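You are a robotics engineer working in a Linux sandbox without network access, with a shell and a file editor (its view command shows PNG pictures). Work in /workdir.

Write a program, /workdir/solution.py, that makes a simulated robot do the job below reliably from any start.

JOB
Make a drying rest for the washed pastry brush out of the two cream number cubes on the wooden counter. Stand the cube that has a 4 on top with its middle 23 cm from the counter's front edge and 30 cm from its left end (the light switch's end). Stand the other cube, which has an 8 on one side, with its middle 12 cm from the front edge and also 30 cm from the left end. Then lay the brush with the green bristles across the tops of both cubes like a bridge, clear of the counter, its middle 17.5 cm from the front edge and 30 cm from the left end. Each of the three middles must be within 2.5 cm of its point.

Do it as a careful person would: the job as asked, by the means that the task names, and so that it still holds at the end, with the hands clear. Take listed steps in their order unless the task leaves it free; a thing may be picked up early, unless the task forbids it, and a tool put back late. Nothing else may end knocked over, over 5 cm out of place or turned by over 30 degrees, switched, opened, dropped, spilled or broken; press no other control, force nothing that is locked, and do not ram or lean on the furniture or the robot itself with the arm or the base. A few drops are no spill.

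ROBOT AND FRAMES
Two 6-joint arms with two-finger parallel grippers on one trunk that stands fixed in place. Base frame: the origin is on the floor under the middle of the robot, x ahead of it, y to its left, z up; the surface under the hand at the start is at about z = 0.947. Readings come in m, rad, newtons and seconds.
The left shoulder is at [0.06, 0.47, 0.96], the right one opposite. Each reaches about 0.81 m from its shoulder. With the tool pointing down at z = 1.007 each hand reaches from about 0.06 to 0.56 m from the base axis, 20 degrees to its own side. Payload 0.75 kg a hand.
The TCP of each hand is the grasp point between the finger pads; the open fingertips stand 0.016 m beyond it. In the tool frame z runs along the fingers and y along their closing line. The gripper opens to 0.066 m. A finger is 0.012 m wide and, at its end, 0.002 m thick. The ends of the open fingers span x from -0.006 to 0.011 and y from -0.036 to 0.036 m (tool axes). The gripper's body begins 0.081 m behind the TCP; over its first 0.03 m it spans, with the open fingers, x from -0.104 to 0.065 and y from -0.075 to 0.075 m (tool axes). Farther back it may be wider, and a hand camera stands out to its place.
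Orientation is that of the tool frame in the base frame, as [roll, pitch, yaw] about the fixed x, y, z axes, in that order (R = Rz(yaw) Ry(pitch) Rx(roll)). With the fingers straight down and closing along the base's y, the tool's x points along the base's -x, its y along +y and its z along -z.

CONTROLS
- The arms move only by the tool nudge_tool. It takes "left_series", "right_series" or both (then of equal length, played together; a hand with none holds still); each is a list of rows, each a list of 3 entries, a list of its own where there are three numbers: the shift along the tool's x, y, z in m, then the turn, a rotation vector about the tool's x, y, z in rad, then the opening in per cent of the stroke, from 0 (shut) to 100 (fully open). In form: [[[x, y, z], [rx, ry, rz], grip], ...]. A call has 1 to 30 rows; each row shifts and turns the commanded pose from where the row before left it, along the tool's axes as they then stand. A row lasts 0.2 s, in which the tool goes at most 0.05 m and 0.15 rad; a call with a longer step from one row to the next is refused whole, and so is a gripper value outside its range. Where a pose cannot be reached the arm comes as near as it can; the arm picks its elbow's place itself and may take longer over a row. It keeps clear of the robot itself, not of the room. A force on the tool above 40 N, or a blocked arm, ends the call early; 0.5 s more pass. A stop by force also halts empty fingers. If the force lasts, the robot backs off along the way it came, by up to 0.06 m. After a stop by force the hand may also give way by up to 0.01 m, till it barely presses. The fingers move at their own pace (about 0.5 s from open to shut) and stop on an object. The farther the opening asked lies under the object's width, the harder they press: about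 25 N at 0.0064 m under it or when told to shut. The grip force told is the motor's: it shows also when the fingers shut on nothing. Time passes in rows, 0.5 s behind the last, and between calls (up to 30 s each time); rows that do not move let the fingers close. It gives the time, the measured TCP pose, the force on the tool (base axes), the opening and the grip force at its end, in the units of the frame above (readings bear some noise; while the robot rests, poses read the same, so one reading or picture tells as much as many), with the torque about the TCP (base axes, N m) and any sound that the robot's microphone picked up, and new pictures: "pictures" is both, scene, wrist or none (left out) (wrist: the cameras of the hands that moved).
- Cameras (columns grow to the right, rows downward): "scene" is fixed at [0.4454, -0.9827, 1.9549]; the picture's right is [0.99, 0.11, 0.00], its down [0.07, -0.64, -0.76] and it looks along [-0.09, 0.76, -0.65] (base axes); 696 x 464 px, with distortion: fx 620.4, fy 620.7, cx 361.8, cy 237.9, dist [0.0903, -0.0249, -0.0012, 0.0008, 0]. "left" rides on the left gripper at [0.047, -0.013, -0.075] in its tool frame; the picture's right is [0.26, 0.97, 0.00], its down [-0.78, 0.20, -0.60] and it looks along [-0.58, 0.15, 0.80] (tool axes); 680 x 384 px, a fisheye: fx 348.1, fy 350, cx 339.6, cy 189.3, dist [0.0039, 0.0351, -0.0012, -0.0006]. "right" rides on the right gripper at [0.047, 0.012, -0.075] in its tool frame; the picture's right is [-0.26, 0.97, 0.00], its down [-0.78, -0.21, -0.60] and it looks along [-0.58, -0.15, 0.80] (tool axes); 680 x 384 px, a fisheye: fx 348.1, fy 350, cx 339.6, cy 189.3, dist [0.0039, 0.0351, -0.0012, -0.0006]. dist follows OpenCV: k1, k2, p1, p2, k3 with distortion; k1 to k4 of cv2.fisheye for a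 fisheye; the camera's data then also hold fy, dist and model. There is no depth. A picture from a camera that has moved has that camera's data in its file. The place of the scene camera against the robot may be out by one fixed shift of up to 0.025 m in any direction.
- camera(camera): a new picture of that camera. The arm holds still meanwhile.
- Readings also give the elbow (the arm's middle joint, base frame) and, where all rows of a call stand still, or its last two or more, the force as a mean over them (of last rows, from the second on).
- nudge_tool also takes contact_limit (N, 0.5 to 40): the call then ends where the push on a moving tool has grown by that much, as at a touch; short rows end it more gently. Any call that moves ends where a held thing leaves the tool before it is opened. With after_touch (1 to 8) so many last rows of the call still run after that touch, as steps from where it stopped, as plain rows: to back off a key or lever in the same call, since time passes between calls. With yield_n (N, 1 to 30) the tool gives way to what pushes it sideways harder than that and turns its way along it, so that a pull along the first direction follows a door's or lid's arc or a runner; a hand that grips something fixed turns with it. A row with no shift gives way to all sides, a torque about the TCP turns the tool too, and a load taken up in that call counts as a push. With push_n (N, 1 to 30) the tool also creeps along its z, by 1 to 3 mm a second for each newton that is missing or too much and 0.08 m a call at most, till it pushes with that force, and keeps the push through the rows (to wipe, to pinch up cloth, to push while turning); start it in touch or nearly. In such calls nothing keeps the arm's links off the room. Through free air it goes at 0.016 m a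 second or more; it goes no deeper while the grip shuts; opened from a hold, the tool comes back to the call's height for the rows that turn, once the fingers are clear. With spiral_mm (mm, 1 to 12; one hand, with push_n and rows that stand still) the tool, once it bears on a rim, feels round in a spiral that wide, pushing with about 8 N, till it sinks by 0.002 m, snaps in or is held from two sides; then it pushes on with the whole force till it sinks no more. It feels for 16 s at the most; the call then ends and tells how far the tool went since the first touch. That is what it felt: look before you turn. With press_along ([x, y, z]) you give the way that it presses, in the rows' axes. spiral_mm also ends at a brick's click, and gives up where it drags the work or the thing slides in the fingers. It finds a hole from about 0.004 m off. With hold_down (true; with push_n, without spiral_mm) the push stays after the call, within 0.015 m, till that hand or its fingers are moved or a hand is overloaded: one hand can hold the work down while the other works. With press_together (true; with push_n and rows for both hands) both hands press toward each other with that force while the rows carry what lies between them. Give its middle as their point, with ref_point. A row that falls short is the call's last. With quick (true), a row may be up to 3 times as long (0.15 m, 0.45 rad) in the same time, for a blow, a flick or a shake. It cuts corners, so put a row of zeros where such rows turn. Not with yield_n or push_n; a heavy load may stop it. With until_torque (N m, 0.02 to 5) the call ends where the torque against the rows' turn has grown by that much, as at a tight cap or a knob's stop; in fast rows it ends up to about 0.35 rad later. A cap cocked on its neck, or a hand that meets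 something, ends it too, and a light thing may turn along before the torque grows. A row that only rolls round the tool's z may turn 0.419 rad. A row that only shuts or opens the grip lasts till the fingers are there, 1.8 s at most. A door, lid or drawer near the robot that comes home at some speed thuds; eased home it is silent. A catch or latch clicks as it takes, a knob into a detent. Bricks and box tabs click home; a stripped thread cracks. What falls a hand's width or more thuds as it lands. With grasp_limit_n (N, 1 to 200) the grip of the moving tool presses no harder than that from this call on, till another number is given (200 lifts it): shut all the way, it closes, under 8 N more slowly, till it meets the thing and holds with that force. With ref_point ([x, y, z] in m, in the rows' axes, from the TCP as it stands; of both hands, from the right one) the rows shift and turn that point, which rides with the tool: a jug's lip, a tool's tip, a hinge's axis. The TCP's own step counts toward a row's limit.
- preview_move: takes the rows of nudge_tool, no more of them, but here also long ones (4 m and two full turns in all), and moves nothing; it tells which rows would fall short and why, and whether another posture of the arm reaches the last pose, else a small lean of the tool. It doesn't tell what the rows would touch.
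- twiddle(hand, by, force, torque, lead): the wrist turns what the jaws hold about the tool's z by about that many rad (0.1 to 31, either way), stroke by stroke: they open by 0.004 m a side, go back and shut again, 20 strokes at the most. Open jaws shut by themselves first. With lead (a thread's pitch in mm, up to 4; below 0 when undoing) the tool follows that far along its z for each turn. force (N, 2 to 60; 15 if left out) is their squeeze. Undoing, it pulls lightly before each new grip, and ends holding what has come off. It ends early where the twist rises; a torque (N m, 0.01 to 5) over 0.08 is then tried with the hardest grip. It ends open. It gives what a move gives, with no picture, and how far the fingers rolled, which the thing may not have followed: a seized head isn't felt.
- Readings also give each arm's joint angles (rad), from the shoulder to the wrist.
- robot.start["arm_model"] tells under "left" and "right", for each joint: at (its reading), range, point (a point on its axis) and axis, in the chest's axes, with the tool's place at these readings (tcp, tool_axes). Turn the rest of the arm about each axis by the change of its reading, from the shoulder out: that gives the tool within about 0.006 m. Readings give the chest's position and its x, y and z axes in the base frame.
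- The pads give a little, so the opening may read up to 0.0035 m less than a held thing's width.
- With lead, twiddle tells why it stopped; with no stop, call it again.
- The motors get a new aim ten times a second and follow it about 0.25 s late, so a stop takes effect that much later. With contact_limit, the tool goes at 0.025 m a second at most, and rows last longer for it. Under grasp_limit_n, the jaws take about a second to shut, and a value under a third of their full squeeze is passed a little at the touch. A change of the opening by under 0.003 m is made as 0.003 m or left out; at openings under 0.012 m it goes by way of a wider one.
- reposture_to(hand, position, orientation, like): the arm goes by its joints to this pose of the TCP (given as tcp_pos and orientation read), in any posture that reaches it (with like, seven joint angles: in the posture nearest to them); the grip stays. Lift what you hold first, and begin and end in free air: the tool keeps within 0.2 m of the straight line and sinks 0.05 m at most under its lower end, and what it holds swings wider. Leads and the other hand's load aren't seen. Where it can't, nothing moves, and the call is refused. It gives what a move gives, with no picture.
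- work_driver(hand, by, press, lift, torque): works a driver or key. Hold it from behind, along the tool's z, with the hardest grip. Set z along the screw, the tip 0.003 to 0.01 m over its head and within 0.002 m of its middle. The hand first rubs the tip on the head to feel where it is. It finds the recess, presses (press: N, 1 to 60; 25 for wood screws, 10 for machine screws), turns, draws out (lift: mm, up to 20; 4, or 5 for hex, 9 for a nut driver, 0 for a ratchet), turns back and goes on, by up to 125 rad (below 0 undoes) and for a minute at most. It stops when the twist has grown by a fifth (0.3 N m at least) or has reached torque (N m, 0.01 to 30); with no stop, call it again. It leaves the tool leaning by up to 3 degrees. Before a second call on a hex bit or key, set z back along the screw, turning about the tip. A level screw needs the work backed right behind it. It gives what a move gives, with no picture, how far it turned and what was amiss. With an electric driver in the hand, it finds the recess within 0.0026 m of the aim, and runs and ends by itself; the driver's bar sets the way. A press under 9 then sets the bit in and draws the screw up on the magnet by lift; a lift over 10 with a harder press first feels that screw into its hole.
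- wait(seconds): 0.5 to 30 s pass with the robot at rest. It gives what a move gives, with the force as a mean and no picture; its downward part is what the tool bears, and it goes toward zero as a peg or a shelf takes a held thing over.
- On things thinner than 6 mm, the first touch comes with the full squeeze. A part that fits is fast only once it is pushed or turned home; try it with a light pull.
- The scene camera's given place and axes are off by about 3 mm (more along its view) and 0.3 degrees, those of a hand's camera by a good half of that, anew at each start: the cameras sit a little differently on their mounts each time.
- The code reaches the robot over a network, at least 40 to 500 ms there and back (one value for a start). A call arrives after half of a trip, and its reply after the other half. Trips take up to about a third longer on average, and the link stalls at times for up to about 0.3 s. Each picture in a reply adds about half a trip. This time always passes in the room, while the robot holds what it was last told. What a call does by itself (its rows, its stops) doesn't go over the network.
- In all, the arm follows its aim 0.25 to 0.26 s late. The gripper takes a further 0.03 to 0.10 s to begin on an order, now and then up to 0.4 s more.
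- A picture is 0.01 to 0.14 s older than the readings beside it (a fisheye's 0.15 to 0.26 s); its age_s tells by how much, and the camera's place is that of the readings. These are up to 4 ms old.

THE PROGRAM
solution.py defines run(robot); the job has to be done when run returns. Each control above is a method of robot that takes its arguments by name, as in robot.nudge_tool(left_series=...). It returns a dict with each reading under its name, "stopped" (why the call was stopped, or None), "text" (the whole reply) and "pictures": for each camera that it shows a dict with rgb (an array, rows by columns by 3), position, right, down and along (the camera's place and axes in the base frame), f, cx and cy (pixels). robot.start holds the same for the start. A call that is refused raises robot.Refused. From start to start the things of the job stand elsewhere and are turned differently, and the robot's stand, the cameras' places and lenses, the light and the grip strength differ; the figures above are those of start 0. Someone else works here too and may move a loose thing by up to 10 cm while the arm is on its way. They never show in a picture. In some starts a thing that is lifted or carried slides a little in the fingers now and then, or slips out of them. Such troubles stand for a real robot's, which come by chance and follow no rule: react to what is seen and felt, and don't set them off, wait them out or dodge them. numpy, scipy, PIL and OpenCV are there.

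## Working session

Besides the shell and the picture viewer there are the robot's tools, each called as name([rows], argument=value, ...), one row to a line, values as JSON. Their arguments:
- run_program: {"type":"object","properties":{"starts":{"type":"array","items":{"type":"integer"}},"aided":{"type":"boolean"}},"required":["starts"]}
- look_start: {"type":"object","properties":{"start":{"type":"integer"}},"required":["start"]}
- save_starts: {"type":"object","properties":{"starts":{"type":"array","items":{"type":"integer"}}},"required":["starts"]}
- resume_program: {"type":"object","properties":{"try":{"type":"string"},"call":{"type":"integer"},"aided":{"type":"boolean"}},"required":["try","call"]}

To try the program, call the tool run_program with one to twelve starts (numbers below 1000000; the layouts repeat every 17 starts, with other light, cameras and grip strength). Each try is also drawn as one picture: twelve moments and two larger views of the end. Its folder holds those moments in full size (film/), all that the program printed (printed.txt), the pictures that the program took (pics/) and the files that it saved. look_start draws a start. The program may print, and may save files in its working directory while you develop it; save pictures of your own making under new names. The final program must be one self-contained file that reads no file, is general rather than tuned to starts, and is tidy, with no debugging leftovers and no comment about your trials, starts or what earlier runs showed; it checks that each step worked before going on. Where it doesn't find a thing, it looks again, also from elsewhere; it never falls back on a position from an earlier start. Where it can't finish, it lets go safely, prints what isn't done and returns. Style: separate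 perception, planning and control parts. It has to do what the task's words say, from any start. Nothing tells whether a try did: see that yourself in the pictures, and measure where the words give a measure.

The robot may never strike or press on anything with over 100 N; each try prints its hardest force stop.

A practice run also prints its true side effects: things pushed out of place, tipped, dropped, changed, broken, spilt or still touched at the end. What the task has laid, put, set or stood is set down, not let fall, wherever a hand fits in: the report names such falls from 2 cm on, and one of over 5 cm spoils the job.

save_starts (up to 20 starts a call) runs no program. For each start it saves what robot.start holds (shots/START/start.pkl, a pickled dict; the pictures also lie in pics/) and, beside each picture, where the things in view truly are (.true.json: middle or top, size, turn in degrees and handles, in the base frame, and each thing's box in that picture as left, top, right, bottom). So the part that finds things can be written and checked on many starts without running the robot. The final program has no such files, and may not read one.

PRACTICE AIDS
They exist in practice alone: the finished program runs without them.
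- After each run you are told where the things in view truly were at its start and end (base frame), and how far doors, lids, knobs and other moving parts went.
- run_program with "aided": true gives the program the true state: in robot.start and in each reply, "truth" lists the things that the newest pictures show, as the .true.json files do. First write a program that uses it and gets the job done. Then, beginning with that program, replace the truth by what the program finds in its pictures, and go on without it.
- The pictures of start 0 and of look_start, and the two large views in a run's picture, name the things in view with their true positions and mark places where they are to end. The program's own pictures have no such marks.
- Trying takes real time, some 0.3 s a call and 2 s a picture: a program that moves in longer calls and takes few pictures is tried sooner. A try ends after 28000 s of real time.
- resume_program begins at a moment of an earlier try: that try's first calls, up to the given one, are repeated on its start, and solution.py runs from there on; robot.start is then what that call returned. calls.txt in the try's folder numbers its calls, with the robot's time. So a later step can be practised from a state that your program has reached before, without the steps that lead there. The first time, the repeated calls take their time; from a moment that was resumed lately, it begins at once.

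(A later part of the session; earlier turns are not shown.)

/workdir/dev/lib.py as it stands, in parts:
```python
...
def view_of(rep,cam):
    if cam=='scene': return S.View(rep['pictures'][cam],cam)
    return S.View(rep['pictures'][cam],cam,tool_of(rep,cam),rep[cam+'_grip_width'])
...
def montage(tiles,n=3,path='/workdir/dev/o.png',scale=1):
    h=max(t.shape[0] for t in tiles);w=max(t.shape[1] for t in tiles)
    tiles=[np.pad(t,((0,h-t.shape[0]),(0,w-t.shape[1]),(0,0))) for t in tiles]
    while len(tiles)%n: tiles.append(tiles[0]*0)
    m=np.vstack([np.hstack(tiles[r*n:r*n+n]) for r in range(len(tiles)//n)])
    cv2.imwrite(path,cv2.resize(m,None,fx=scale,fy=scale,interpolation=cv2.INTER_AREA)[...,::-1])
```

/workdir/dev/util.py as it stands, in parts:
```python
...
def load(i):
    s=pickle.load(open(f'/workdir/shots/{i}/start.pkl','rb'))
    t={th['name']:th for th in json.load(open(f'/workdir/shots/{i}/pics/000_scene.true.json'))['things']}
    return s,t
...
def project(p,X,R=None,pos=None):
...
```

```bash
cd /workdir && cat src/b_percept.py
```

```text
# ======================================================================================
# Perception: pictures
# ======================================================================================

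WOOD_COLOUR = np.array([1.0, 0.83, 0.62])   # pictures are balanced to give wood this colour


def grown(mask, pixels):
    return cv2.dilate(np.uint8(mask), np.ones((2 * pixels + 1,) * 2)) > 0


class View:
    """One picture with its camera model and the colour channels that the fits use."""

    def __init__(self, picture, camera, tool=None, opening=FULL_OPENING):
        self.camera, self.tool, self.lens = camera, tool, picture
        axes = np.array([picture["right"], picture["down"], picture["along"]], float).T
        self.read_pose = make_pose(Rotation.from_matrix(axes).as_matrix(), picture["position"])
        self.pose = self.read_pose
        self.rgb = picture["rgb"].astype(np.float32)
        self.fingers = self._finger_mask(opening)
        self._make_channels()

    @property
    def eye(self):
        return self.pose[:3, 3]

    def project(self, points, pose=None):
        local = to_local(self.pose if pose is None else pose, points)
        x, y, z = local[..., 0], local[..., 1], local[..., 2]
        k = self.lens["dist"]
        radius = np.hypot(x, y) + 1e-12
        angle = np.arctan2(radius, z)
        if self.lens["model"] == "fisheye":
            t = angle * angle
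            scale = angle * (1 + t * (k[0] + t * (k[1] + t * (k[2] + t * k[3])))) / radius
            u, v = x * scale, y * scale
        else:
            scale = np.tan(np.minimum(angle, 0.95)) / radius
            a, b = x * scale, y * scale
            t = a * a + b * b
            gain = 1 + t * (k[0] + t * (k[1] + t * k[4]))
            u = a * gain + 2 * k[2] * a * b + k[3] * (t + 2 * a * a)
            v = b * gain + k[2] * (t + 2 * b * b) + 2 * k[3] * a * b
        return np.stack([u * self.lens["f"] + self.lens["cx"],
                         v * self.lens["fy"] + self.lens["cy"]], axis=-1)

    def pixels_per_metre(self, point):
        return self.lens["f"] / np.linalg.norm(point - self.eye)

    def on_level(self, point, z):
        """Where the line of sight through the point meets the height z."""
        return self.eye + (point - self.eye) * (z - self.eye[2]) / (point[2] - self.eye[2])

    @staticmethod
    def sample(channel, pixels):
        """The channel at these pixels; NaN outside the picture."""
        flat = np.asarray(pixels, np.float32).reshape(-1, 2)
        padded = np.resize(flat, (-(-len(flat) // 1024), 1024, 2))
        values = cv2.remap(channel, padded, None, cv2.INTER_LINEAR,
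                           borderMode=cv2.BORDER_CONSTANT, borderValue=np.nan)
        return values.ravel()[:len(flat)].reshape(np.shape(pixels)[:-1])

    def at(self, channel, points):
        return self.sample(channel, self.project(points))

    def _finger_mask(self, opening):
        mask = np.zeros(self.rgb.shape[:2], np.uint8)
        if self.tool is not None:
            for side in (-1, 1):
                tip, middle, _ = finger_corners(side, opening)
                pixels = self.project(transform(self.tool, np.linspace(tip, middle, 12)))
                for slab in zip(pixels, pixels[1:]):
                    cv2.fillConvexPoly(mask, cv2.convexHull(np.int32(np.vstack(slab))), 1)
        return grown(mask, 10)

    def _make_channels(self):
        smooth = cv2.GaussianBlur(self.rgb, (0, 0), 0.7) + 4
        red, green, blue = cv2.split(smooth)
        woody = (blue < 0.9 * red) & (blue > 0.4 * red) & (red > 70) & (green < red)
        gains = WOOD_COLOUR / np.median(smooth[woody if woody.sum() > 500 else red > 0], axis=0)
        red, green, blue = cv2.split(np.float32(smooth * gains))
        leaf = np.minimum(green - 1.1 * red, green - 1.1 * blue)
        self.light = np.float32(self.rgb * gains).max(axis=2)
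        self.is_green = cv2.GaussianBlur(leaf, (0, 0), 1.0) > 0.04
        self.is_dark = (red < 0.4) & ~self.is_green
        solid = grown(self.is_dark & ~self._specks(self.is_dark), 2)
        near_green = grown(self.is_green, 3)

        def masked(channel, hidden):
            return np.where(hidden, np.nan, channel).astype(np.float32)

        self.cream = masked(blue / red, solid | near_green)
        self.orange = masked(red - blue, solid | near_green)
        self.green = masked(np.clip(green - red, -0.2, 0.15), solid & ~near_green)
        # The counter's grain and glare leave this mix unchanged; the floor's wood lies below it.
        self.tint = cv2.GaussianBlur(np.log(green) - 0.62 * np.log(red) - 0.38 * np.log(blue),
                                     (0, 0), 1.0)

    def _specks(self, dark):
        """The dark parts that are small enough to be a digit or the handle's hole."""
        _, labels, stats, _ = cv2.connectedComponentsWithStats(np.uint8(dark))
        largest = 250 if self.tool is None else 3000
        return (stats[:, cv2.CC_STAT_AREA] < largest)[labels] & ~self.fingers


# ======================================================================================
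# Perception: outlines of the cubes and the brush
# ======================================================================================

@dataclass
class Outline:
    """Points on a thing's outline in its own frame, with the channel that drops across it."""
    points: np.ndarray
    tangents: np.ndarray
    outward: np.ndarray
    channel: str
    least_step: float


def cube_outlines(eye):
    """The cube's edges that part a face turned to the eye from one turned away."""
    half, rounding, axes = CUBE_SIZE / 2, 0.0006, np.eye(3)
    parts = []
    for along, (i, j) in enumerate([(1, 2), (0, 2), (0, 1)]):
        for si, sj in itertools.product((-1, 1), repeat=2):
            if (si * eye[i] > half) != (sj * eye[j] > half):
                corner = si * axes[i] + sj * axes[j]
                parts += [(corner * (half - rounding) + t * axes[along], axes[along], corner)
                          for t in np.linspace(-0.019, 0.019, 9)]
    return [Outline(*map(np.array, zip(*parts)), "cream", 0.05)]


def brush_outlines(eye):
    """The rims of head and handle: the lower rim of a wall turned to the eye, else the upper."""
    def rim(stations, top, channel, least_step):
        parts = []
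        for x, y, nx, ny in stations:
            facing = (eye[0] - x) * nx + (eye[1] - y) * ny > 0
            z = -BRUSH_HALF[2] + 0.001 if facing else top
            parts.append(((x, y, z), (-ny, nx, 0.0), (nx, ny, -1.0 if facing else 1.0)))
        return Outline(*map(np.array, zip(*parts)), channel, least_step)

    length, width, height = BRUSH_HALF
    head = [(x, s * width, 0, s) for x in np.linspace(-0.097, -0.053, 7) for s in (-1, 1)]
    head += [(x, y, n, 0) for x, n in ((-length, -1), (BRUSH_NECK, 1))
             for y in np.linspace(-0.012, 0.012, 6)]
    handle = [(x, s * np.interp(x, *HANDLE_PROFILE), 0, s)
              for x in np.linspace(-0.035, 0.094, 16) for s in (-1, 1)]
    handle += [(0.094 + 0.009 * np.cos(a), 0.009 * np.sin(a), np.cos(a), np.sin(a))
               for a in np.linspace(-0.8, 0.8, 5)]
    return [rim(head, height - 0.001, "green", 0.08), rim(handle, 0.003, "orange", 0.04)]


OUTLINES = {"cube": cube_outlines, "brush": brush_outlines}
HALF_SIZES = {"cube": np.full(3, CUBE_SIZE / 2), "brush": BRUSH_HALF}


@dataclass
class Edges:
    """Model points, the pixels where their edges were found, and the edges' normals there."""
    points: np.ndarray
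    pixels: np.ndarray
    normals: np.ndarray

    def errors(self, view, pose, camera_pose=None):
        predicted = view.project(transform(pose, self.points), camera_pose)
        return ((predicted - self.pixels) * self.normals).sum(axis=1)

    def subset(self, keep):
        return Edges(self.points[keep], self.pixels[keep], self.normals[keep])


@dataclass
class Sighting:
    """A thing as fitted in one view."""
    kind: str
    view: View
    pose: np.ndarray
    edges: Edges
    visible: float          # the share of the outline that nothing hides
    support: float          # the share of the visible outline that lies on an edge
    fourness: float = 0.0   # above zero for a 4 on top, below for a 2


def project_outline(view, pose, outline):
    points = transform(pose, outline.points)
    pixels = view.project(points)
    along = unit(view.project(points + outline.tangents @ pose[:3, :3].T * 1e-3) - pixels)
    normals = along[:, ::-1] * (1, -1)
    outward = view.project(points + outline.outward @ pose[:3, :3].T * 1e-3) - pixels
    return pixels, normals * np.sign((normals * outward).sum(axis=1, keepdims=True))


def find_edges(view, kind, pose, reach):
    """Seek each outline point's edge within reach pixels. Also gives the number not hidden."""
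    found, visible, total = [], 0, 0
    offsets = np.arange(-reach - 1.5, reach + 1.6, 0.5)
    for outline in OUTLINES[kind](to_local(pose, view.eye)):
        pixels, normals = project_outline(view, pose, outline)
        lines = pixels[:, None] + offsets[:, None] * normals[:, None]
        profile = np.mean([view.sample(getattr(view, outline.channel),
                                       lines + s * normals[:, None, ::-1] * (1, -1))
                           for s in (-1, 0, 1)], axis=0)
        drop = profile[:, :-6] - profile[:, 6:]
        centres = offsets[3:-3]
        filled = np.nan_to_num(drop, nan=-1.0)
        best = (filled * (1 - 0.4 * (centres / reach) ** 2)).argmax(axis=1)
        height = filled[np.arange(len(best)), best]
        weights = np.clip(filled - 0.6 * height[:, None], 0, None)
        weights *= np.abs(centres - centres[best, None]) <= 1.5
        place = (weights * centres).sum(axis=1) / (weights.sum(axis=1) + 1e-9)
        seen = np.isfinite(drop[:, np.abs(centres) <= 1]).all(axis=1)
        good = seen & (height > outline.least_step)
        found.append((outline.points[good], (pixels + place[:, None] * normals)[good], normals[good]))
        visible, total = visible + seen.sum(), total + len(seen)
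    return Edges(*map(np.concatenate, zip(*found))), visible, total


def fit_outline(view, kind, pose, slack=0.008):
    """Pull a thing's pose onto its edges. Its height and lean give way as the camera may err."""
    distance = np.linalg.norm(pose[:3, 3] - view.eye)
    lift, lean = (0.004 + 0.03 * distance, 0.05) if view.tool is not None else (0.001, 0.01)
    stiffness = 1 / np.array([0.05, 0.05, lift, lean, lean, 1.0]) ** 2
    first = max(3.0, slack * view.pixels_per_metre(pose[:3, 3]))
    change = np.zeros(6)

    def moved(by):
        return displaced(pose, by[:3], by[3:])

    for reach in np.geomspace(first, 2.5, 5).round():
        edges, visible, total = find_edges(view, kind, moved(change), reach)
        if len(edges.points) < 12:
            return None
        for _ in range(3):
            errors = edges.errors(view, moved(change))
            slopes = np.array([edges.errors(view, moved(change + step)) - errors
                               for step in 1e-5 * np.eye(6)]).T / 1e-5
            weights = 1 / (1 + (errors / (0.3 * reach)) ** 2)
            change -= np.linalg.solve(slopes.T * weights @ slopes + np.diag(stiffness),
                                      slopes.T @ (weights * errors) + stiffness * change)
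    fitted = moved(change)
    close = np.abs(edges.errors(view, fitted)) < 1.0 + 0.0005 * view.pixels_per_metre(fitted[:3, 3])
    return Sighting(kind, view, fitted, edges.subset(close), visible / total, close.sum() / visible)


def best_match(view, kind, poses, spread):
    """Of these poses, each also slid across the line of sight, the one with the sharpest outline."""
    best_score, best_pose = -np.inf, None
    slides = grid(*[np.linspace(-spread, spread, 9)] * 2).reshape(-1, 2)
    for pose in poses:
        centre = pose[:3, 3]
        across = unit(np.cross(centre - view.eye, view.pose[:3, 1]))
        shifts = slides @ np.array([across, unit(np.cross(centre - view.eye, across))])
        moves = (view.project(centre + shifts) - view.project(centre))[:, None]
        gap = max(1.5, 0.003 * view.pixels_per_metre(centre))
        score = 0
        for outline in OUTLINES[kind](to_local(pose, view.eye)):
            pixels, normals = project_outline(view, pose, outline)
            channel = getattr(view, outline.channel)
            drop = (view.sample(channel, pixels + moves - gap * normals)
                    - view.sample(channel, pixels + moves + gap * normals))
            score = score + np.nansum(np.clip(drop / outline.least_step, -1, 3), axis=1)
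        if score.max() > best_score:
            place = view.on_level(centre + shifts[score.argmax()], centre[2])
            best_score, best_pose = score.max(), make_pose(pose[:3, :3], place)
    return best_pose


# ======================================================================================
# Perception: finding the cubes and the brush
# ======================================================================================

FACE_PIXELS = 40
DIGIT_STROKES = {   # centre lines on a face one unit wide, y upward
    4: [[(0.09, -0.28), (0.09, 0.27), (-0.19, -0.12), (0.21, -0.12)]],
    2: [[(-0.16, 0.17), (-0.10, 0.25), (0.0, 0.27), (0.11, 0.24), (0.15, 0.14), (0.10, 0.02),
         (-0.10, -0.15), (-0.17, -0.26), (0.19, -0.26)]],
}


def digit_template(digit):
    canvas = np.zeros((FACE_PIXELS * 4,) * 2, np.uint8)
    strokes = [np.int32((np.array(s) * (1, -1) + 0.5) * len(canvas)) for s in DIGIT_STROKES[digit]]
    cv2.polylines(canvas, strokes, False, 255, 10)
    small = cv2.resize(np.float32(canvas), (FACE_PIXELS,) * 2, interpolation=cv2.INTER_AREA)
    return cv2.GaussianBlur(small, (0, 0), 1.2)[6:-6, 6:-6]


def face_ink(view, pose, normal):
    """How much darker than its paint each spot of a face is, as seen from outside the cube."""
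    right = np.roll(np.abs(normal), 1)
    ticks = (np.arange(FACE_PIXELS) + 0.5) / FACE_PIXELS - 0.5
    points = (grid(ticks, ticks) @ np.array([np.cross(right, normal), right]) + normal / 2) * CUBE_SIZE
    light = view.at(view.light, transform(pose, points))
    if np.isfinite(light).mean() < 0.7:
        return np.zeros_like(light)
    return np.nan_to_num(np.clip(1 - light / np.nanpercentile(light, 70), 0, 1))


def has_digit(view, pose):
    facing = to_local(pose, view.eye) @ np.vstack([np.eye(3), -np.eye(3)]).T
    faces = np.vstack([np.eye(3), -np.eye(3)])[facing > 0.6 * facing.max()]
    return any(0.05 < (face_ink(view, pose, normal)[7:-7, 7:-7] > 0.3).mean() < 0.6 for normal in faces)


def read_top(view, pose):
    """Above zero where the top face shows a 4, below zero for a 2, zero where it is unclear."""
    ink = cv2.GaussianBlur(face_ink(view, pose, UP), (0, 0), 0.8)[3:-3, 3:-3]
    match = {digit: max(cv2.matchTemplate(ink, np.rot90(digit_template(digit), k).copy(),
                                          cv2.TM_CCOEFF_NORMED).max() for k in range(4))
             for digit in DIGIT_STROKES}
    return float(match[4] - match[2]) if max(match.values()) > 0.55 else 0.0


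def search_area(z, step):
    """The places at this height that either arm could reach."""
    return grid(np.arange(-0.1, 0.9, step), np.arange(-1.2, 1.2, step), [z])[:, :, 0]


def peaks(score, places, least, spacing, count):
    score, places, found = np.nan_to_num(score, nan=-1.0).ravel(), places.reshape(-1, 3), []
    while len(found) < count and score.max() > least:
        found.append(places[score.argmax()])
        score[np.linalg.norm(places - found[-1], axis=1) < spacing] = -1
    return found


def disc_points(view, centres, radii):
    """Rings round each centre, square to the line of sight."""
    sight = unit(centres - view.eye)
    across = unit(np.cross(sight, view.pose[:3, 1]))
    angles = np.linspace(0, 2 * np.pi, 12, endpoint=False)[:, None]
    ring = np.cos(angles) * across[:, None] + np.sin(angles) * np.cross(sight, across)[:, None]
    return np.concatenate([centres[:, None] + radius * ring for radius in radii], axis=1)


def cube_candidates(view):
    places = search_area(COUNTER_Z + CUBE_SIZE / 2, 0.007).reshape(-1, 3)
    sight = places - view.eye
    steep = np.linalg.norm(sight[:, :2], axis=1) < -3.5 * sight[:, 2]
    places = places[steep & np.isfinite(view.at(view.light, places))]
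    inside = view.at(view.cream, disc_points(view, places, (0.012, 0.022)))
    around = view.at(view.cream, disc_points(view, places, (0.049,)))
    inner, outer = np.isfinite(inside).sum(axis=1), np.isfinite(around).sum(axis=1)
    ground = np.sort(around, axis=1)[np.arange(len(places)), outer * 6 // 10]
    rise = np.nansum(np.clip(inside - ground[:, None], -0.1, 0.15), axis=1) / np.maximum(inner, 18)
    return peaks(np.where(outer >= 4, rise, -1), places, 0.035, 0.035, 14)


def find_cubes(view):
    found = []
    for place in cube_candidates(view):
        poses = [flat_pose(*place, yaw) for yaw in np.arange(9) * np.pi / 18]
        cube = fit_outline(view, "cube", best_match(view, "cube", poses, 0.016))
        if cube and cube.visible > 0.45 and cube.support > 0.6 and has_digit(view, cube.pose):
            cube.fourness = read_top(view, cube.pose)
            found.append(cube)
    found.sort(key=lambda cube: -len(cube.edges.points))
    return [cube for i, cube in enumerate(found)
            if all(flat_distance(cube.pose, other.pose) > 0.04 for other in found[:i])]


def find_brush(view, level):
    """The brush, taken to lie this high over the counter."""
    z = COUNTER_Z + level + BRUSH_HALF[2]
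    places = search_area(z, 0.004)
    green = np.nan_to_num(view.at(np.float32(view.is_green), places))
    score = cv2.blur(green, (9, 9)) - 1.5 * cv2.blur(green, (31, 31))
    found = []
    for head in peaks(score, places, 0.2, 0.06, 3):
        poses = [flat_pose(*head, yaw) @ flat_pose(0.075, 0, 0, 0)
                 for yaw in np.arange(90) * np.pi / 45]
        brush = fit_outline(view, "brush", best_match(view, "brush", poses, 0.016))
        if brush and brush.visible > 0.4 and brush.support > 0.6:
            found.append(brush)
    return max(found, key=lambda brush: len(brush.edges.points), default=None)
```

```bash
cd /workdir && cat dev/util.py dev/lib.py dev/t1.py; cat solution.py
```

```text
import pickle, json, numpy as np, cv2
from scipy.spatial.transform import Rotation as Rot
def load(i):
    s=pickle.load(open(f'/workdir/shots/{i}/start.pkl','rb'))
    t={th['name']:th for th in json.load(open(f'/workdir/shots/{i}/pics/000_scene.true.json'))['things']}
    return s,t
def camR(p): 
    R=np.array([p['right'],p['down'],p['along']],float).T
    u,_,v=np.linalg.svd(R); return u@v
def project(p,X,R=None,pos=None):
    R=camR(p) if R is None else R; pos=np.array(p['position']) if pos is None else pos
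    Y=(np.asarray(X,float)-pos)@R
    d=p['dist']
    if p['model']=='fisheye':
        r=np.hypot(Y[...,0],Y[...,1])+1e-12; th=np.arctan2(r,Y[...,2]); t2=th*th
        s=th*(1+t2*(d[0]+t2*(d[1]+t2*(d[2]+t2*d[3]))))/r
        x,y=Y[...,0]*s,Y[...,1]*s
    else:
        a,b=Y[...,0]/Y[...,2],Y[...,1]/Y[...,2]; r2=a*a+b*b
        k=1+r2*(d[0]+r2*(d[1]+r2*d[4]))
        x=a*k+2*d[2]*a*b+d[3]*(r2+2*a*a); y=b*k+d[2]*(r2+2*b*b)+2*d[3]*a*b
    return np.stack([x*p['f']+p['cx'],y*p['fy']+p['cy']],-1)
def ortho(p,x0,x1,y0,y1,z,res=0.001,R=None,pos=None):
    xs=np.arange(x1,x0,-res); ys=np.arange(y1,y0,-res)
    X=np.stack([np.repeat(xs[:,None],len(ys),1),np.repeat(ys[None],len(xs),0),np.full((len(xs),len(ys)),z)],-1)
    uv=project(p,X,R,pos).astype(np.float32)
    return cv2.remap(p['rgb'],uv[...,0],uv[...,1],cv2.INTER_CUBIC)
def cube_corners(c,yaw,s=0.05):
    R=Rot.from_euler('z',yaw).as_matrix()
    return np.array([[a,b,d] for a in(-1,1) for b in(-1,1) for d in(-1,1)])*s/2@R.T+np.array(c)
EDGES=[(0,1),(2,3),(4,5),(6,7),(0,2),(1,3),(4,6),(5,7),(0,4),(1,5),(2,6),(3,7)]
import glob, sys, types
sys.path.insert(0,'/workdir/dev')
from util import load, pickle, json, np, cv2, Rot
src=''.join(open(f).read() for f in sorted(glob.glob('/workdir/src/[a-y]_*.py')))
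open('/workdir/dev/sol.py','w').write(src)
import sol as S
def tool_of(rep,side): return S.make_pose(Rot.from_euler('xyz',rep[side+'_orientation']).as_matrix(),rep[side+'_tcp_pos'])
def view_of(rep,cam):
    if cam=='scene': return S.View(rep['pictures'][cam],cam)
    return S.View(rep['pictures'][cam],cam,tool_of(rep,cam),rep[cam+'_grip_width'])
def draw(view,sights):
    im=view.rgb.astype(np.uint8).copy()
    for s in sights:
        for o in S.OUTLINES[s.kind](S.to_local(s.pose,view.eye)):
            for u in view.project(S.transform(s.pose,o.points)): cv2.circle(im,tuple(np.int32(u.round())),1,(255,0,0),-1)
        for u in s.edges.pixels: cv2.circle(im,tuple(np.int32(u.round())),1,(0,0,255),-1)
    return im
def montage(tiles,n=3,path='/workdir/dev/o.png',scale=1):
    h=max(t.shape[0] for t in tiles);w=max(t.shape[1] for t in tiles)
    tiles=[np.pad(t,((0,h-t.shape[0]),(0,w-t.shape[1]),(0,0))) for t in tiles]
    while len(tiles)%n: tiles.append(tiles[0]*0)
    m=np.vstack([np.hstack(tiles[r*n:r*n+n]) for r in range(len(tiles)//n)])
    cv2.imwrite(path,cv2.resize(m,None,fx=scale,fy=scale,interpolation=cv2.INTER_AREA)[...,::-1])
from lib import *
import time,os
ids=sorted(int(d) for d in os.listdir('/workdir/shots'))
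if len(sys.argv)>2: ids=[i for i in ids if i>=int(sys.argv[2])]
for i in ids:
    s,t=load(i); t0=time.time()
    v=view_of(s,sys.argv[1]); cs=S.find_cubes(v); b=S.find_brush(v,0)
    out=[]
    for c in cs+([b] if b else []):
        n=min([k for k in t if 'centre' in t[k]],key=lambda k:np.linalg.norm(c.pose[:2,3]-t[k]['centre'][:2]))
        e=(c.pose[:3,3]-t[n]['centre'])*1e3; dy=np.degrees(S.wrap(S.yaw_of(c.pose)-np.radians(t[n]['yaw']),np.pi/2 if c.kind=='cube' else 2*np.pi))
        out.append('%s(%.0f,%.0f,%.0f|%.0f) v%.2f s%.2f %+.2f'%(n[0],*e,dy,c.visible,c.support,c.fourness))
    print(i,' ; '.join(sorted(out)),'%.1fs'%(time.time()-t0))
import numpy as np, pickle
from scipy.spatial.transform import Rotation as Rot
DOWN=np.diag([-1.,1,-1])
def ori(yaw,tilt=0): return Rot.from_euler('z',yaw).as_matrix()@Rot.from_euler('y',-tilt).as_matrix()@DOWN
LOG=[]
def reach(sh,p,R):
    w=p-0.2*R[:,2]-sh; d=np.linalg.norm(w)
    if d>0.598: return False
    el=np.arctan2(w[2],np.hypot(*w[:2]))-np.arccos((d*d+.09-.306**2)/(2*d*.3))
    u=np.r_[w[:2]/np.hypot(*w[:2])*np.cos(el),np.sin(el)]
    return 0.2<np.arccos(u@R[:,2])<2.13
class Arm:
    def __init__(s,robot,side):
        s.r=robot; s.side=side; s.read(robot.start); s.cp=s.p.copy(); s.cR=s.R.copy(); s.g=100; s.sh=np.array([.06,.47 if side=='left' else -.47,.96])
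    def read(s,rep):
        s.p=np.array(rep[s.side+'_tcp_pos']); s.R=Rot.from_euler('xyz',rep[s.side+'_orientation']).as_matrix()
    def go(s,p,R,tag='',step=0.03,**kw):
        p=np.array(p,float); rv=Rot.from_matrix(s.cR.T@R).as_rotvec(); d=p-s.cp
        n=int(max(1,np.ceil(np.linalg.norm(d)/step),np.ceil(np.linalg.norm(rv)/0.12)))
        rows=[]; Rc=s.cR
        for k in range(n):
            rows.append([(Rc.T@d/n).tolist(),(rv/n).tolist(),s.g]); Rc=Rc@Rot.from_rotvec(rv/n).as_matrix()
        for k in range(0,len(rows),30):
            rep=s.r.nudge_tool(**{s.side+'_series':rows[k:k+30]},**kw)
        s.cp,s.cR=p,R; s.read(rep)
        print(tag,s.side[0],'cmd',p.round(3),'err',((s.p-p)*1000).round(1),'rot',np.degrees(Rot.from_matrix(s.R@R.T).as_rotvec()).round(1),'F',rep[s.side+'_contact_force'],str(rep['stopped'])[:20])
        ex=[l for l in rep['text'].split('\n') if not l.startswith(('left','right','chest','clock'))]
        if ex: print('   EXTRA',ex)
        return rep
    def snap(s,tag):
        w=s.r.wait(seconds=0.5)
        p0=s.p
        rep={**w,**s.r.camera(camera=s.side)}; s.read(w); LOG.append((tag,s.side,rep)); print('    drift',((s.p-p0)*1000).round(1)); return rep
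    def look(s,p,R,tag):
        if reach(s.sh,p,R): s.go(p,R,tag); s.snap(tag)
        else: print('skip',tag)
def run(robot):
    T={t['name']:t for t in robot.start['truth']}
    c=T['fridge counter']; cyaw=np.radians(c['yaw']+180); Rz=Rot.from_euler('z',cyaw).as_matrix()
    corner=np.array(c['top'])+Rz@[-.27,.83,0]
    W=lambda a,b,h: corner+Rz@[a,-b,h]
    L=Arm(robot,'left'); R=Arm(robot,'right')
    def rad(A,p): return np.arctan2(p[1]-A.sh[1],p[0]-A.sh[0])
    LOG.append(('start','left',robot.start))
    for k,(a,b,h,y,t) in enumerate([(.12,.15,.18,0,0),(.08,.25,.2,0,0),(.15,.15,.15,0.8,0),(.12,.08,.13,1.5,0),(.1,.2,.15,2.0,0),(.1,.15,.15,0.8,0),(.08,.35,.18,-.3,0),(.12,.35,.15,-1.3,0),(.12,.3,.15,-2.2,0)]):
        L.look(W(a,b,h),ori(cyaw+y,t),'corner%d'%k)
    for A,name in [(L,'left date cube'),(L if np.linalg.norm(T['right date cube']['centre']-L.sh)<np.linalg.norm(T['right date cube']['centre']-R.sh) else R,'right date cube')]:
        c4=np.array(T[name]['centre']); r=rad(A,c4); cy=np.radians(T[name]['yaw']); cy=r+(cy-r+np.pi/4)%(np.pi/2)-np.pi/4
        A.go(np.r_[A.cp[:2],1.1],A.cR)
        for k,(back,h,y,t) in enumerate([(.14,.13,r,0),(.08,.1,cy,0),(.04,.07,cy,0),(0,.065,cy,0),(.08,.08,cy,.5),(.04,.06,cy,.5),(.08,.07,cy,.8),(.14,.13,r,.3)]):
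            u=np.array([np.cos(y),np.sin(y),0])
            A.look(c4-u*back+[0,0,h],ori(y,t),name[0]+'cube%d'%k)
    b=np.array(T['pastry brush']['centre'])
    A=L if np.linalg.norm(b-L.sh)<np.linalg.norm(b-R.sh) else R
    if A is L and np.linalg.norm(R.cp[:2]-b[:2])<.4: R.go([.3,-.47,1.15],ori(0))
    if A is R and np.linalg.norm(L.cp[:2]-b[:2])<.4: L.go([.3,.47,1.15],ori(0))
    r=rad(A,b)-cyaw
    for k,(back,h,y,t) in enumerate([(.15,.15,r,0),(.1,.1,r,0),(.1,.15,0,0),(.05,.1,0,0),(.02,.1,0,0),(0,.06,0,0),(0,.04,0,0),(0.03,.07,0,.4)]):
        u=np.array([np.cos(y+cyaw),np.sin(y+cyaw),0])
        A.look(b-u*back+[0,0,h],ori(cyaw+y,t),'brush%d'%k)
    A.go(np.r_[A.cp[:2],1.08],A.cR)
    if A is R: R.go([.3,-.47,1.15],ori(0))
    L.go(np.r_[L.cp[:2],1.08],L.cR)
    P=W(.15,.28,.1); L.go(P,ori(cyaw))
    for ax in (2,0,1):
        for d in (.004,.008,.012,.008,.004,0,-.004,-.008,-.012,-.008,-.004,0):
            L.go(P+np.eye(3)[ax]*d,ori(cyaw),'hyst%d %.0f'%(ax,d*1000))
    for k,(a,bb) in enumerate([(.05,.05),(.12,.3)]):
        L.go(W(a,bb,.1),ori(cyaw)); L.go(W(a,bb,.05),ori(cyaw),'above')
        for h in (.04,.03,.025,.02,.015,.01,.005,0,-.005): L.go(W(a,bb,h),ori(cyaw),'touch')
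        L.snap('touch%d'%k)
        L.go(W(a,bb,.1),ori(cyaw),'up')
    L.g=0; L.go(L.cp,L.cR); L.snap('shut')
    L.go(W(.2,.3,.3),ori(cyaw),'far')
    LOG.append(('end','left',robot.camera(camera='scene')))
    pickle.dump(LOG,open('log.pkl','wb')); print('.\n'*40)
```

save_starts(starts=[17,18,19,20,21,22,23,24,25,26,27,28,29,30,31,32,33])

```text
shots/17: start.pkl, pics/000_scene.true.json, pics/000_right.true.json, pics/000_left.true.json
shots/18: start.pkl, pics/000_scene.true.json, pics/000_right.true.json, pics/000_left.true.json
shots/19: start.pkl, pics/000_scene.true.json, pics/000_right.true.json, pics/000_left.true.json
shots/20: start.pkl, pics/000_scene.true.json, pics/000_right.true.json, pics/000_left.true.json
shots/21: start.pkl, pics/000_scene.true.json, pics/000_right.true.json, pics/000_left.true.json
shots/22: start.pkl, pics/000_scene.true.json, pics/000_right.true.json, pics/000_left.true.json
shots/23: start.pkl, pics/000_scene.true.json, pics/000_right.true.json, pics/000_left.true.json
shots/24: start.pkl, pics/000_scene.true.json, pics/000_right.true.json, pics/000_left.true.json
shots/25: start.pkl, pics/000_scene.true.json, pics/000_right.true.json, pics/000_left.true.json
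shots/26: start.pkl, pics/000_scene.true.json, pics/000_right.true.json, pics/000_left.true.json
shots/27: start.pkl, pics/000_scene.true.json, pics/000_right.true.json, pics/000_left.true.json
shots/28: start.pkl, pics/000_scene.true.json, pics/000_right.true.json, pics/000_left.true.json
shots/29: start.pkl, pics/000_scene.true.json, pics/000_right.true.json, pics/000_left.true.json
shots/30: start.pkl, pics/000_scene.true.json, pics/000_right.true.json, pics/000_left.true.json
shots/31: start.pkl, pics/000_scene.true.json, pics/000_right.true.json, pics/000_left.true.json
shots/32: start.pkl, pics/000_scene.true.json, pics/000_right.true.json, pics/000_left.true.json
shots/33: start.pkl, pics/000_scene.true.json, pics/000_right.true.json, pics/000_left.true.json
```

View /workdir/start0/pics/000_scene.png

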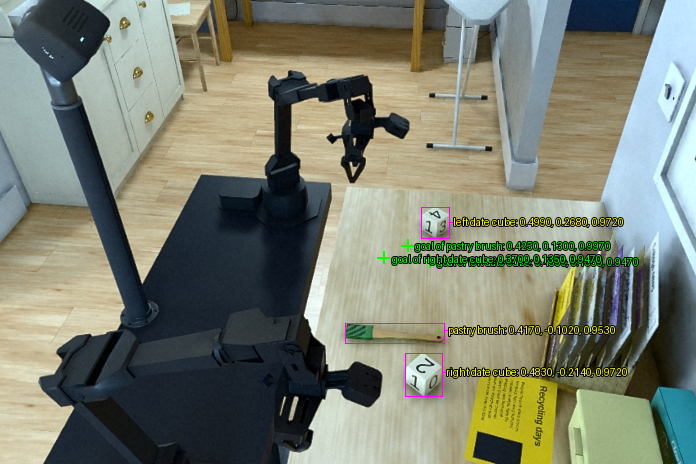

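```bash
cd /workdir && python dev/t1.py scene; python - <<'E'
import sys; sys.path.insert(0,'dev')
from util import *
for i in range(34):
    s,t=load(i)
    o=[]
    for n in ('left date cube','right date cube','pastry brush'):
        o.append('%s'%(np.round(t[n]['centre'][:2],3),)+' %4.0f'%t[n]['yaw'] if n in t else 'none')
    print(i,*o, (np.round(t['fridge counter']['top'],3),t['fridge counter']['yaw']) if 'fridge counter' in t else '', np.round(s['pictures']['scene']['position'],2))
E
```

```text
0 l(-8,-21,-0|2) v1.00 s0.91 +0.27 ; l(345,-171,-0|-38) v0.63 s0.62 +0.00 ; p(-1,-13,-1|-178) v1.00 s0.79 +0.00 ; r(-4,-12,-0|1) v1.00 s0.91 -0.24 0.6s
1 l(3,-16,-0|2) v1.00 s1.00 +0.36 ; p(5,-13,-1|-179) v1.00 s0.81 +0.00 ; r(0,-13,-0|-1) v1.00 s1.00 -0.19 0.4s
2 l(1,-13,-0|2) v1.00 s0.80 +0.27 ; p(4,-5,-1|-179) v1.00 s0.73 +0.00 ; r(3,-5,-0|3) v1.00 s0.89 -0.24 0.4s
3 l(-9,-4,-0|-1) v1.00 s0.83 +0.29 ; p(-6,-3,-1|-180) v0.97 s1.00 +0.00 ; r(-10,-3,-0|1) v0.72 s1.00 -0.12 0.5s
4 l(2,-2,-0|0) v1.00 s1.00 +0.24 ; p(3,-0,-1|179) v0.98 s0.94 +0.00 ; r(-1,1,0|-0) v1.00 s1.00 -0.22 ; r(-312,-850,0|36) v0.67 s0.61 +0.00 ; r(-364,-1014,0|5) v0.46 s0.64 +0.00 ; r(-558,-839,0|-13) v0.46 s0.72 +0.00 ; r(230,-103,-0|7) v0.46 s0.88 +0.13 0.5s
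5 l(-10,-30,-0|-3) v1.00 s1.00 +0.27 ; p(-5,-22,-1|-179) v1.00 s0.83 +0.00 ; r(-10,-22,-0|-2) v1.00 s1.00 -0.25 0.5s
6 l(4,6,0|-1) v1.00 s1.00 +0.24 ; p(4,9,-1|179) v0.95 s0.87 +0.00 ; r(1,11,0|-0) v1.00 s1.00 -0.30 0.5s
7 l(12,-27,-0|1) v1.00 s0.74 +0.28 ; l(171,796,0|45) v0.59 s0.69 +0.00 ; p(15,-16,-1|-179) v0.87 s0.78 +0.00 ; r(12,-13,-0|-4) v1.00 s0.93 -0.20 0.4s
8 l(-22,-28,-0|-3) v1.00 s1.00 +0.27 ; p(-18,-16,-1|-180) v1.00 s0.73 +0.00 ; r(-23,-12,-0|-0) v1.00 s1.00 -0.23 0.4s
9 l(-4,-15,-0|-1) v1.00 s1.00 +0.28 ; p(-2,-8,-1|-180) v1.00 s0.86 +0.00 ; r(-4,-7,-0|1) v1.00 s0.94 -0.21 0.4s
10 l(9,6,-0|-0) v1.00 s1.00 +0.24 ; p(13,11,-1|179) v1.00 s0.71 +0.00 ; r(-581,-587,0|-16) v0.54 s0.62 +0.00 0.5s
11 l(-15,-14,-0|-1) v1.00 s1.00 +0.26 ; l(-368,788,0|18) v0.50 s0.81 +0.00 ; p(-10,-9,-1|-179) v1.00 s0.86 +0.00 ; r(-12,-6,-0|-1) v1.00 s1.00 -0.19 0.4s
12 l(9,-12,-0|2) v1.00 s0.98 +0.26 ; p(8,-3,-1|-180) v0.97 s0.98 +0.00 ; r(5,-6,-0|3) v1.00 s1.00 -0.27 0.5s
13 p(4,-24,-1|-178) v1.00 s0.73 +0.00 ; r(1,-24,-0|-1) v1.00 s0.87 -0.22 0.5s
14 l(0,26,-0|2) v1.00 s1.00 +0.29 ; p(8,32,-1|179) v1.00 s0.71 +0.00 0.5s
15 l(3,-15,-0|0) v1.00 s0.80 +0.25 ; p(7,-8,-0|-178) v1.00 s0.73 +0.00 ; r(3,-6,-0|2) v1.00 s0.87 -0.19 0.5s
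16 p(-7,-14,-1|-178) v0.98 s0.81 +0.00 ; r(-8,-15,-0|-3) v1.00 s0.81 -0.16 0.5s
17 p(2,-4,-1|-179) v1.00 s0.62 +0.00 ; r(-0,-3,-0|-4) v0.87 s0.81 -0.22 0.5s
18 p(15,-21,-1|-178) v0.86 s0.69 +0.00 ; r(14,-19,-0|5) v1.00 s0.74 -0.15 0.4s
19 l(9,-20,-0|-0) v1.00 s1.00 +0.28 ; p(13,-14,-1|-179) v0.98 s0.87 +0.00 ; r(10,-13,0|1) v1.00 s1.00 -0.23 0.4s
20 l(9,-13,-0|4) v1.00 s0.85 +0.28 ; p(14,-5,-1|-179) v1.00 s0.76 +0.00 ; r(11,-5,-0|0) v1.00 s0.78 -0.22 0.5s
21 l(1,-14,-0|2) v1.00 s0.85 +0.24 ; p(5,-12,-0|-180) v1.00 s0.97 +0.00 ; r(2,-12,0|-0) v1.00 s1.00 -0.18 0.5s
22 l(-23,3,-0|-0) v1.00 s1.00 +0.23 ; p(-17,7,-1|-180) v0.98 s0.90 +0.00 ; r(-21,9,-0|-0) v1.00 s1.00 -0.17 0.4s
23 l(-206,200,0|22) v0.46 s0.68 +0.00 ; l(-23,7,-0|2) v1.00 s1.00 +0.24 ; l(-381,207,-0|19) v1.00 s0.69 +0.17 ; p(-17,12,-1|-179) v0.94 s0.88 +0.00 ; r(-21,14,-0|-0) v1.00 s1.00 -0.35 0.5s
24 l(-19,4,-0|3) v0.72 s1.00 +0.31 ; p(-9,10,-1|-180) v0.97 s0.90 +0.00 ; r(-16,16,0|-2) v1.00 s1.00 -0.30 0.5s
25 l(1,-6,-0|-0) v1.00 s0.96 +0.24 ; p(2,-1,-1|180) v0.97 s0.93 +0.00 ; r(-1,2,-0|1) v1.00 s0.67 -0.13 ; r(-433,-536,0|36) v0.67 s0.64 +0.00 ; r(-522,-529,-0|42) v0.63 s0.71 +0.00 ; r(-572,-596,0|44) v0.87 s0.66 +0.00 ; r(-604,-643,0|38) v0.76 s0.73 +0.00 0.6s
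26 l(-17,10,-0|-4) v0.78 s0.86 +0.26 ; p(-12,17,-1|179) v0.95 s0.73 +0.00 ; r(-18,23,-0|-4) v1.00 s0.96 -0.30 0.4s
27 l(-32,-3,-0|1) v1.00 s1.00 +0.29 ; p(-26,5,-1|179) v0.95 s0.78 +0.00 ; r(-34,8,0|0) v1.00 s1.00 -0.21 0.4s
28 l(-623,558,-0|14) v0.50 s0.78 +0.00 ; p(4,-5,-1|-178) v1.00 s0.70 +0.00 ; r(6,-1,-0|5) v1.00 s0.78 -0.17 0.5s
29 l(2,19,-0|1) v1.00 s0.94 +0.28 ; p(-2,30,-1|180) v0.97 s0.84 +0.00 ; r(-145,-1207,-0|-23) v0.59 s0.69 +0.00 ; r(172,282,-0|-43) v0.52 s0.64 +0.00 0.6s
30 l(7,-18,-0|2) v1.00 s0.98 +0.29 ; p(12,-13,-1|-179) v0.97 s0.85 +0.00 ; r(10,-13,-0|-1) v1.00 s0.78 -0.19 0.5s
31 l(1,-11,-0|6) v1.00 s0.78 +0.25 ; p(8,-6,-1|-179) v1.00 s0.78 +0.00 ; r(2,-5,-0|1) v1.00 s0.98 -0.17 0.5s
32 l(-142,779,-0|35) v0.50 s0.63 +0.00 ; l(-4,-22,-0|1) v1.00 s0.74 +0.23 ; l(436,-125,0|4) v0.46 s0.72 +0.00 ; p(2,-13,-1|-178) v1.00 s0.73 +0.00 ; r(-1,-9,-0|4) v1.00 s0.94 -0.19 ; r(336,-11,-0|13) v0.52 s0.71 +0.00 0.5s
33 l(-5,9,-0|-1) v1.00 s1.00 +0.24 ; p(-3,13,-1|179) v0.89 s0.84 +0.00 ; r(-317,-758,0|-29) v0.80 s0.67 +0.00 ; r(-489,-518,-0|44) v0.74 s0.68 +0.00 ; r(-5,16,-0|-1) v1.00 s0.69 -0.22 0.5s
0 [0.499 0.268] -129 [ 0.483 -0.214]  141 [ 0.417 -0.102]  180 (array([ 0.52 , -0.4  ,  0.947]), -180.0) [ 0.45 -0.98  1.95]
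1 [0.442 0.489]  167 [ 0.423 -0.011]    2 [0.36  0.187]  180  [ 0.19 -0.7   1.74]
2 [0.514 0.382] -170 [ 0.495 -0.045] -170 [0.46  0.068]  180  [ 0.77 -0.59  1.75]
3 [0.541 0.373]  -94 [ 0.496 -0.06 ]   59 [0.422 0.066]  180 (array([ 0.52 , -0.3  ,  0.947]), -180.0) [ 0.07 -0.98  1.94]
4 [0.627 0.328] -144 [0.575 0.009] -115 [0.519 0.117]  180 (array([ 0.57 , -0.35 ,  0.947]), -180.0) [0.83 0.58 1.98]
5 [0.501 0.401]   19 [0.485 0.026]  -84 [0.4  0.13]  180  [ 0.24 -0.55  1.85]
6 [0.593 0.34 ]  159 [ 0.526 -0.142]  -13 [0.457 0.085]  180 (array([ 0.57 , -0.3  ,  0.947]), -180.0) [-0.31  0.63  1.69]
7 [0.517 0.433]   45 [ 0.461 -0.076]   53 [0.367 0.158]  180 (array([ 0.52 , -0.25 ,  0.947]), -180.0) [ 0.68 -0.62  1.77]
8 [0.53  0.437] -180 [ 0.496 -0.092]  104 [0.48  0.118]  180  [ 0.17 -0.55  1.87]
9 [0.524 0.353] -148 [ 0.49  -0.006]   -6 [0.444 0.108]  180  [ 0.69 -0.46  1.87]
10 [0.519 0.382]  -97 [ 0.495 -0.026]   69 [0.407 0.079]  180 (array([ 0.52 , -0.3  ,  0.947]), -180.0) [0.59 0.69 1.65]
11 [0.521 0.364]   87 [ 0.495 -0.142]    8 [0.471 0.131]  180  [ 0.29 -0.65  1.8 ]
12 [0.292 0.825]  140 [0.6   0.462] -111 [0.455 0.474] -135 (array([0.792, 0.368, 0.947]), -135.0) [0.97 0.43 1.96]
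13 [0.474 0.345]    7 [ 0.41  -0.032]   58 [0.401 0.063]  180 (array([ 0.52 , -0.3  ,  0.947]), -180.0) [ 0.51 -0.72  1.68]
14 [0.538 0.346]  154 [ 0.497 -0.034]  -48 [0.402 0.15 ]  180 (array([ 0.57 , -0.3  ,  0.947]), -180.0) [0.34 1.04 1.63]
15 [0.454 0.35 ] -126 [ 0.412 -0.164]  -24 [0.395 0.095]  180  [ 0.37 -0.71  1.73]
16 [0.484 0.411] -171 [0.441 0.044]  110 [0.388 0.178]  180 (array([ 0.52 , -0.25 ,  0.947]), -180.0) [ 0.71 -1.05  1.78]
17 [0.499 0.268] -129 [ 0.483 -0.214]  141 [ 0.417 -0.102]  180  [ 0.64 -0.57  1.54]
18 [0.442 0.489]  167 [ 0.423 -0.011]    2 [0.36  0.187]  180  [ 0.73 -0.66  1.65]
19 [0.514 0.382] -170 [ 0.495 -0.045] -170 [0.46  0.068]  180 (array([ 0.52 , -0.3  ,  0.947]), -180.0) [ 0.59 -0.6   1.81]
20 [0.541 0.373]  -94 [ 0.496 -0.06 ]   59 [0.422 0.066]  180 (array([ 0.52 , -0.3  ,  0.947]), -180.0) [ 0.66 -0.64  1.76]
21 [0.627 0.328] -144 [0.575 0.009] -115 [0.519 0.117]  180 (array([ 0.57 , -0.35 ,  0.947]), -180.0) [ 0.21 -0.5   1.96]
22 [0.501 0.401]   19 [0.485 0.026]  -84 [0.4  0.13]  180 (array([ 0.52 , -0.25 ,  0.947]), -180.0) [-0.24  0.26  1.78]
23 [0.593 0.34 ]  159 [ 0.526 -0.142]  -13 [0.457 0.085]  180 (array([ 0.57 , -0.3  ,  0.947]), -180.0) [-0.39  0.56  1.64]
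24 [0.517 0.433]   45 [ 0.461 -0.076]   53 [0.367 0.158]  180 (array([ 0.52 , -0.25 ,  0.947]), -180.0) [-0.39  0.58  1.73]
25 [0.53  0.437] -180 [ 0.496 -0.092]  104 [0.48  0.118]  180 (array([ 0.52 , -0.2  ,  0.947]), -180.0) [0.75 0.46 1.85]
26 [0.524 0.353] -148 [ 0.49  -0.006]   -6 [0.444 0.108]  180 (array([ 0.52 , -0.3  ,  0.947]), -180.0) [-0.3   0.44  1.57]
27 [0.519 0.382]  -97 [ 0.495 -0.026]   69 [0.407 0.079]  180 (array([ 0.52 , -0.3  ,  0.947]), -180.0) [-0.39  0.29  1.59]
28 [0.521 0.364]   87 [ 0.495 -0.142]    8 [0.471 0.131]  180  [ 0.8  -0.57  1.71]
29 [0.292 0.825]  140 [0.6   0.462] -111 [0.455 0.474] -135 (array([0.792, 0.368, 0.947]), -135.0) [0.31 1.04 1.84]
30 [0.474 0.345]    7 [ 0.41  -0.032]   58 [0.401 0.063]  180 (array([ 0.52 , -0.3  ,  0.947]), -180.0) [ 0.77 -0.71  2.08]
31 [0.538 0.346]  154 [ 0.497 -0.034]  -48 [0.402 0.15 ]  180  [ 0.36 -0.66  1.78]
32 [0.454 0.35 ] -126 [ 0.412 -0.164]  -24 [0.395 0.095]  180  [ 0.34 -0.65  1.79]
33 [0.484 0.411] -171 [0.441 0.044]  110 [0.388 0.178]  180 (array([ 0.52 , -0.25 ,  0.947]), -180.0) [0.55 0.64 1.74]
```

```bash
cd /workdir && cat > dev/v7.py <<'E'
from lib import *
import util
tiles=[];t2=[]
for i,n in [(10,'right'),(13,'left'),(14,'right'),(16,'left'),(17,'left'),(18,'left'),(28,'left'),(29,'right')]:
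    s,t=load(i); v=view_of(s,'scene'); c=np.array(t[n+' date cube']['centre'])
    u=np.int32(v.project(c)); 
    def crop(im): return cv2.resize(cv2.getRectSubPix(im,(90,90),tuple(map(float,u))),None,fx=2,fy=2,interpolation=cv2.INTER_CUBIC)
    tiles.append(crop(v.rgb.astype(np.uint8)))
    g=np.uint8(np.clip((np.nan_to_num(v.cream)-0.5)/0.5,0,1)*255); t2.append(crop(np.dstack([g]*3)))
montage(tiles+t2,8)
E
rm -f dev/o.png; python dev/v7.py
```

```text
(no output)
```

View /workdir/dev/o.png

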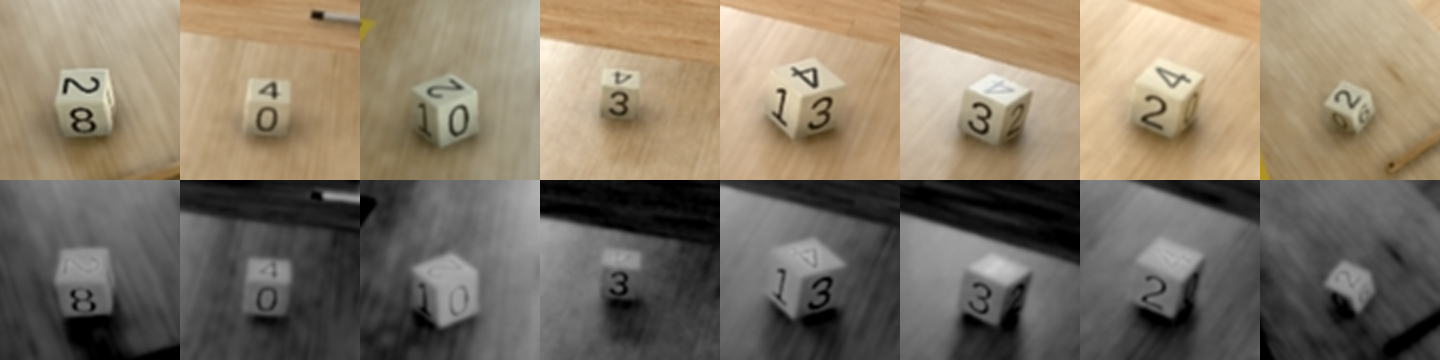

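```bash
cd /workdir && cat > dev/v7.py <<'E'
from lib import *
import util
rows=[[],[],[]]
for i,n in [(10,'right'),(13,'left'),(14,'right'),(16,'left'),(17,'left'),(18,'left'),(28,'left'),(29,'right')]:
    s,t=load(i); v=view_of(s,'scene'); c=np.array(t[n+' date cube']['centre'])
    u=np.int32(v.project(c)); 
    def crop(im): return cv2.resize(cv2.getRectSubPix(im,(90,90),tuple(map(float,u))),None,fx=2,fy=2,interpolation=cv2.INTER_CUBIC)
    L=np.log(cv2.GaussianBlur(v.rgb,(0,0),0.7)+4)
    for k,(a,b) in enumerate([(.62,.38),(.8,.2),(1,0)]):
        ch=L[...,1]-a*L[...,0]-b*L[...,2]
        cc=crop(np.float32(ch)); cc=cc-np.median(cc)
        g=np.uint8(np.clip(cc/0.16+0.35,0,1)*255); rows[k].append(np.dstack([g]*3))
montage(sum(rows,[]),8)
E
rm -f dev/o.png; python dev/v7.py
```

```text
(no output)
```

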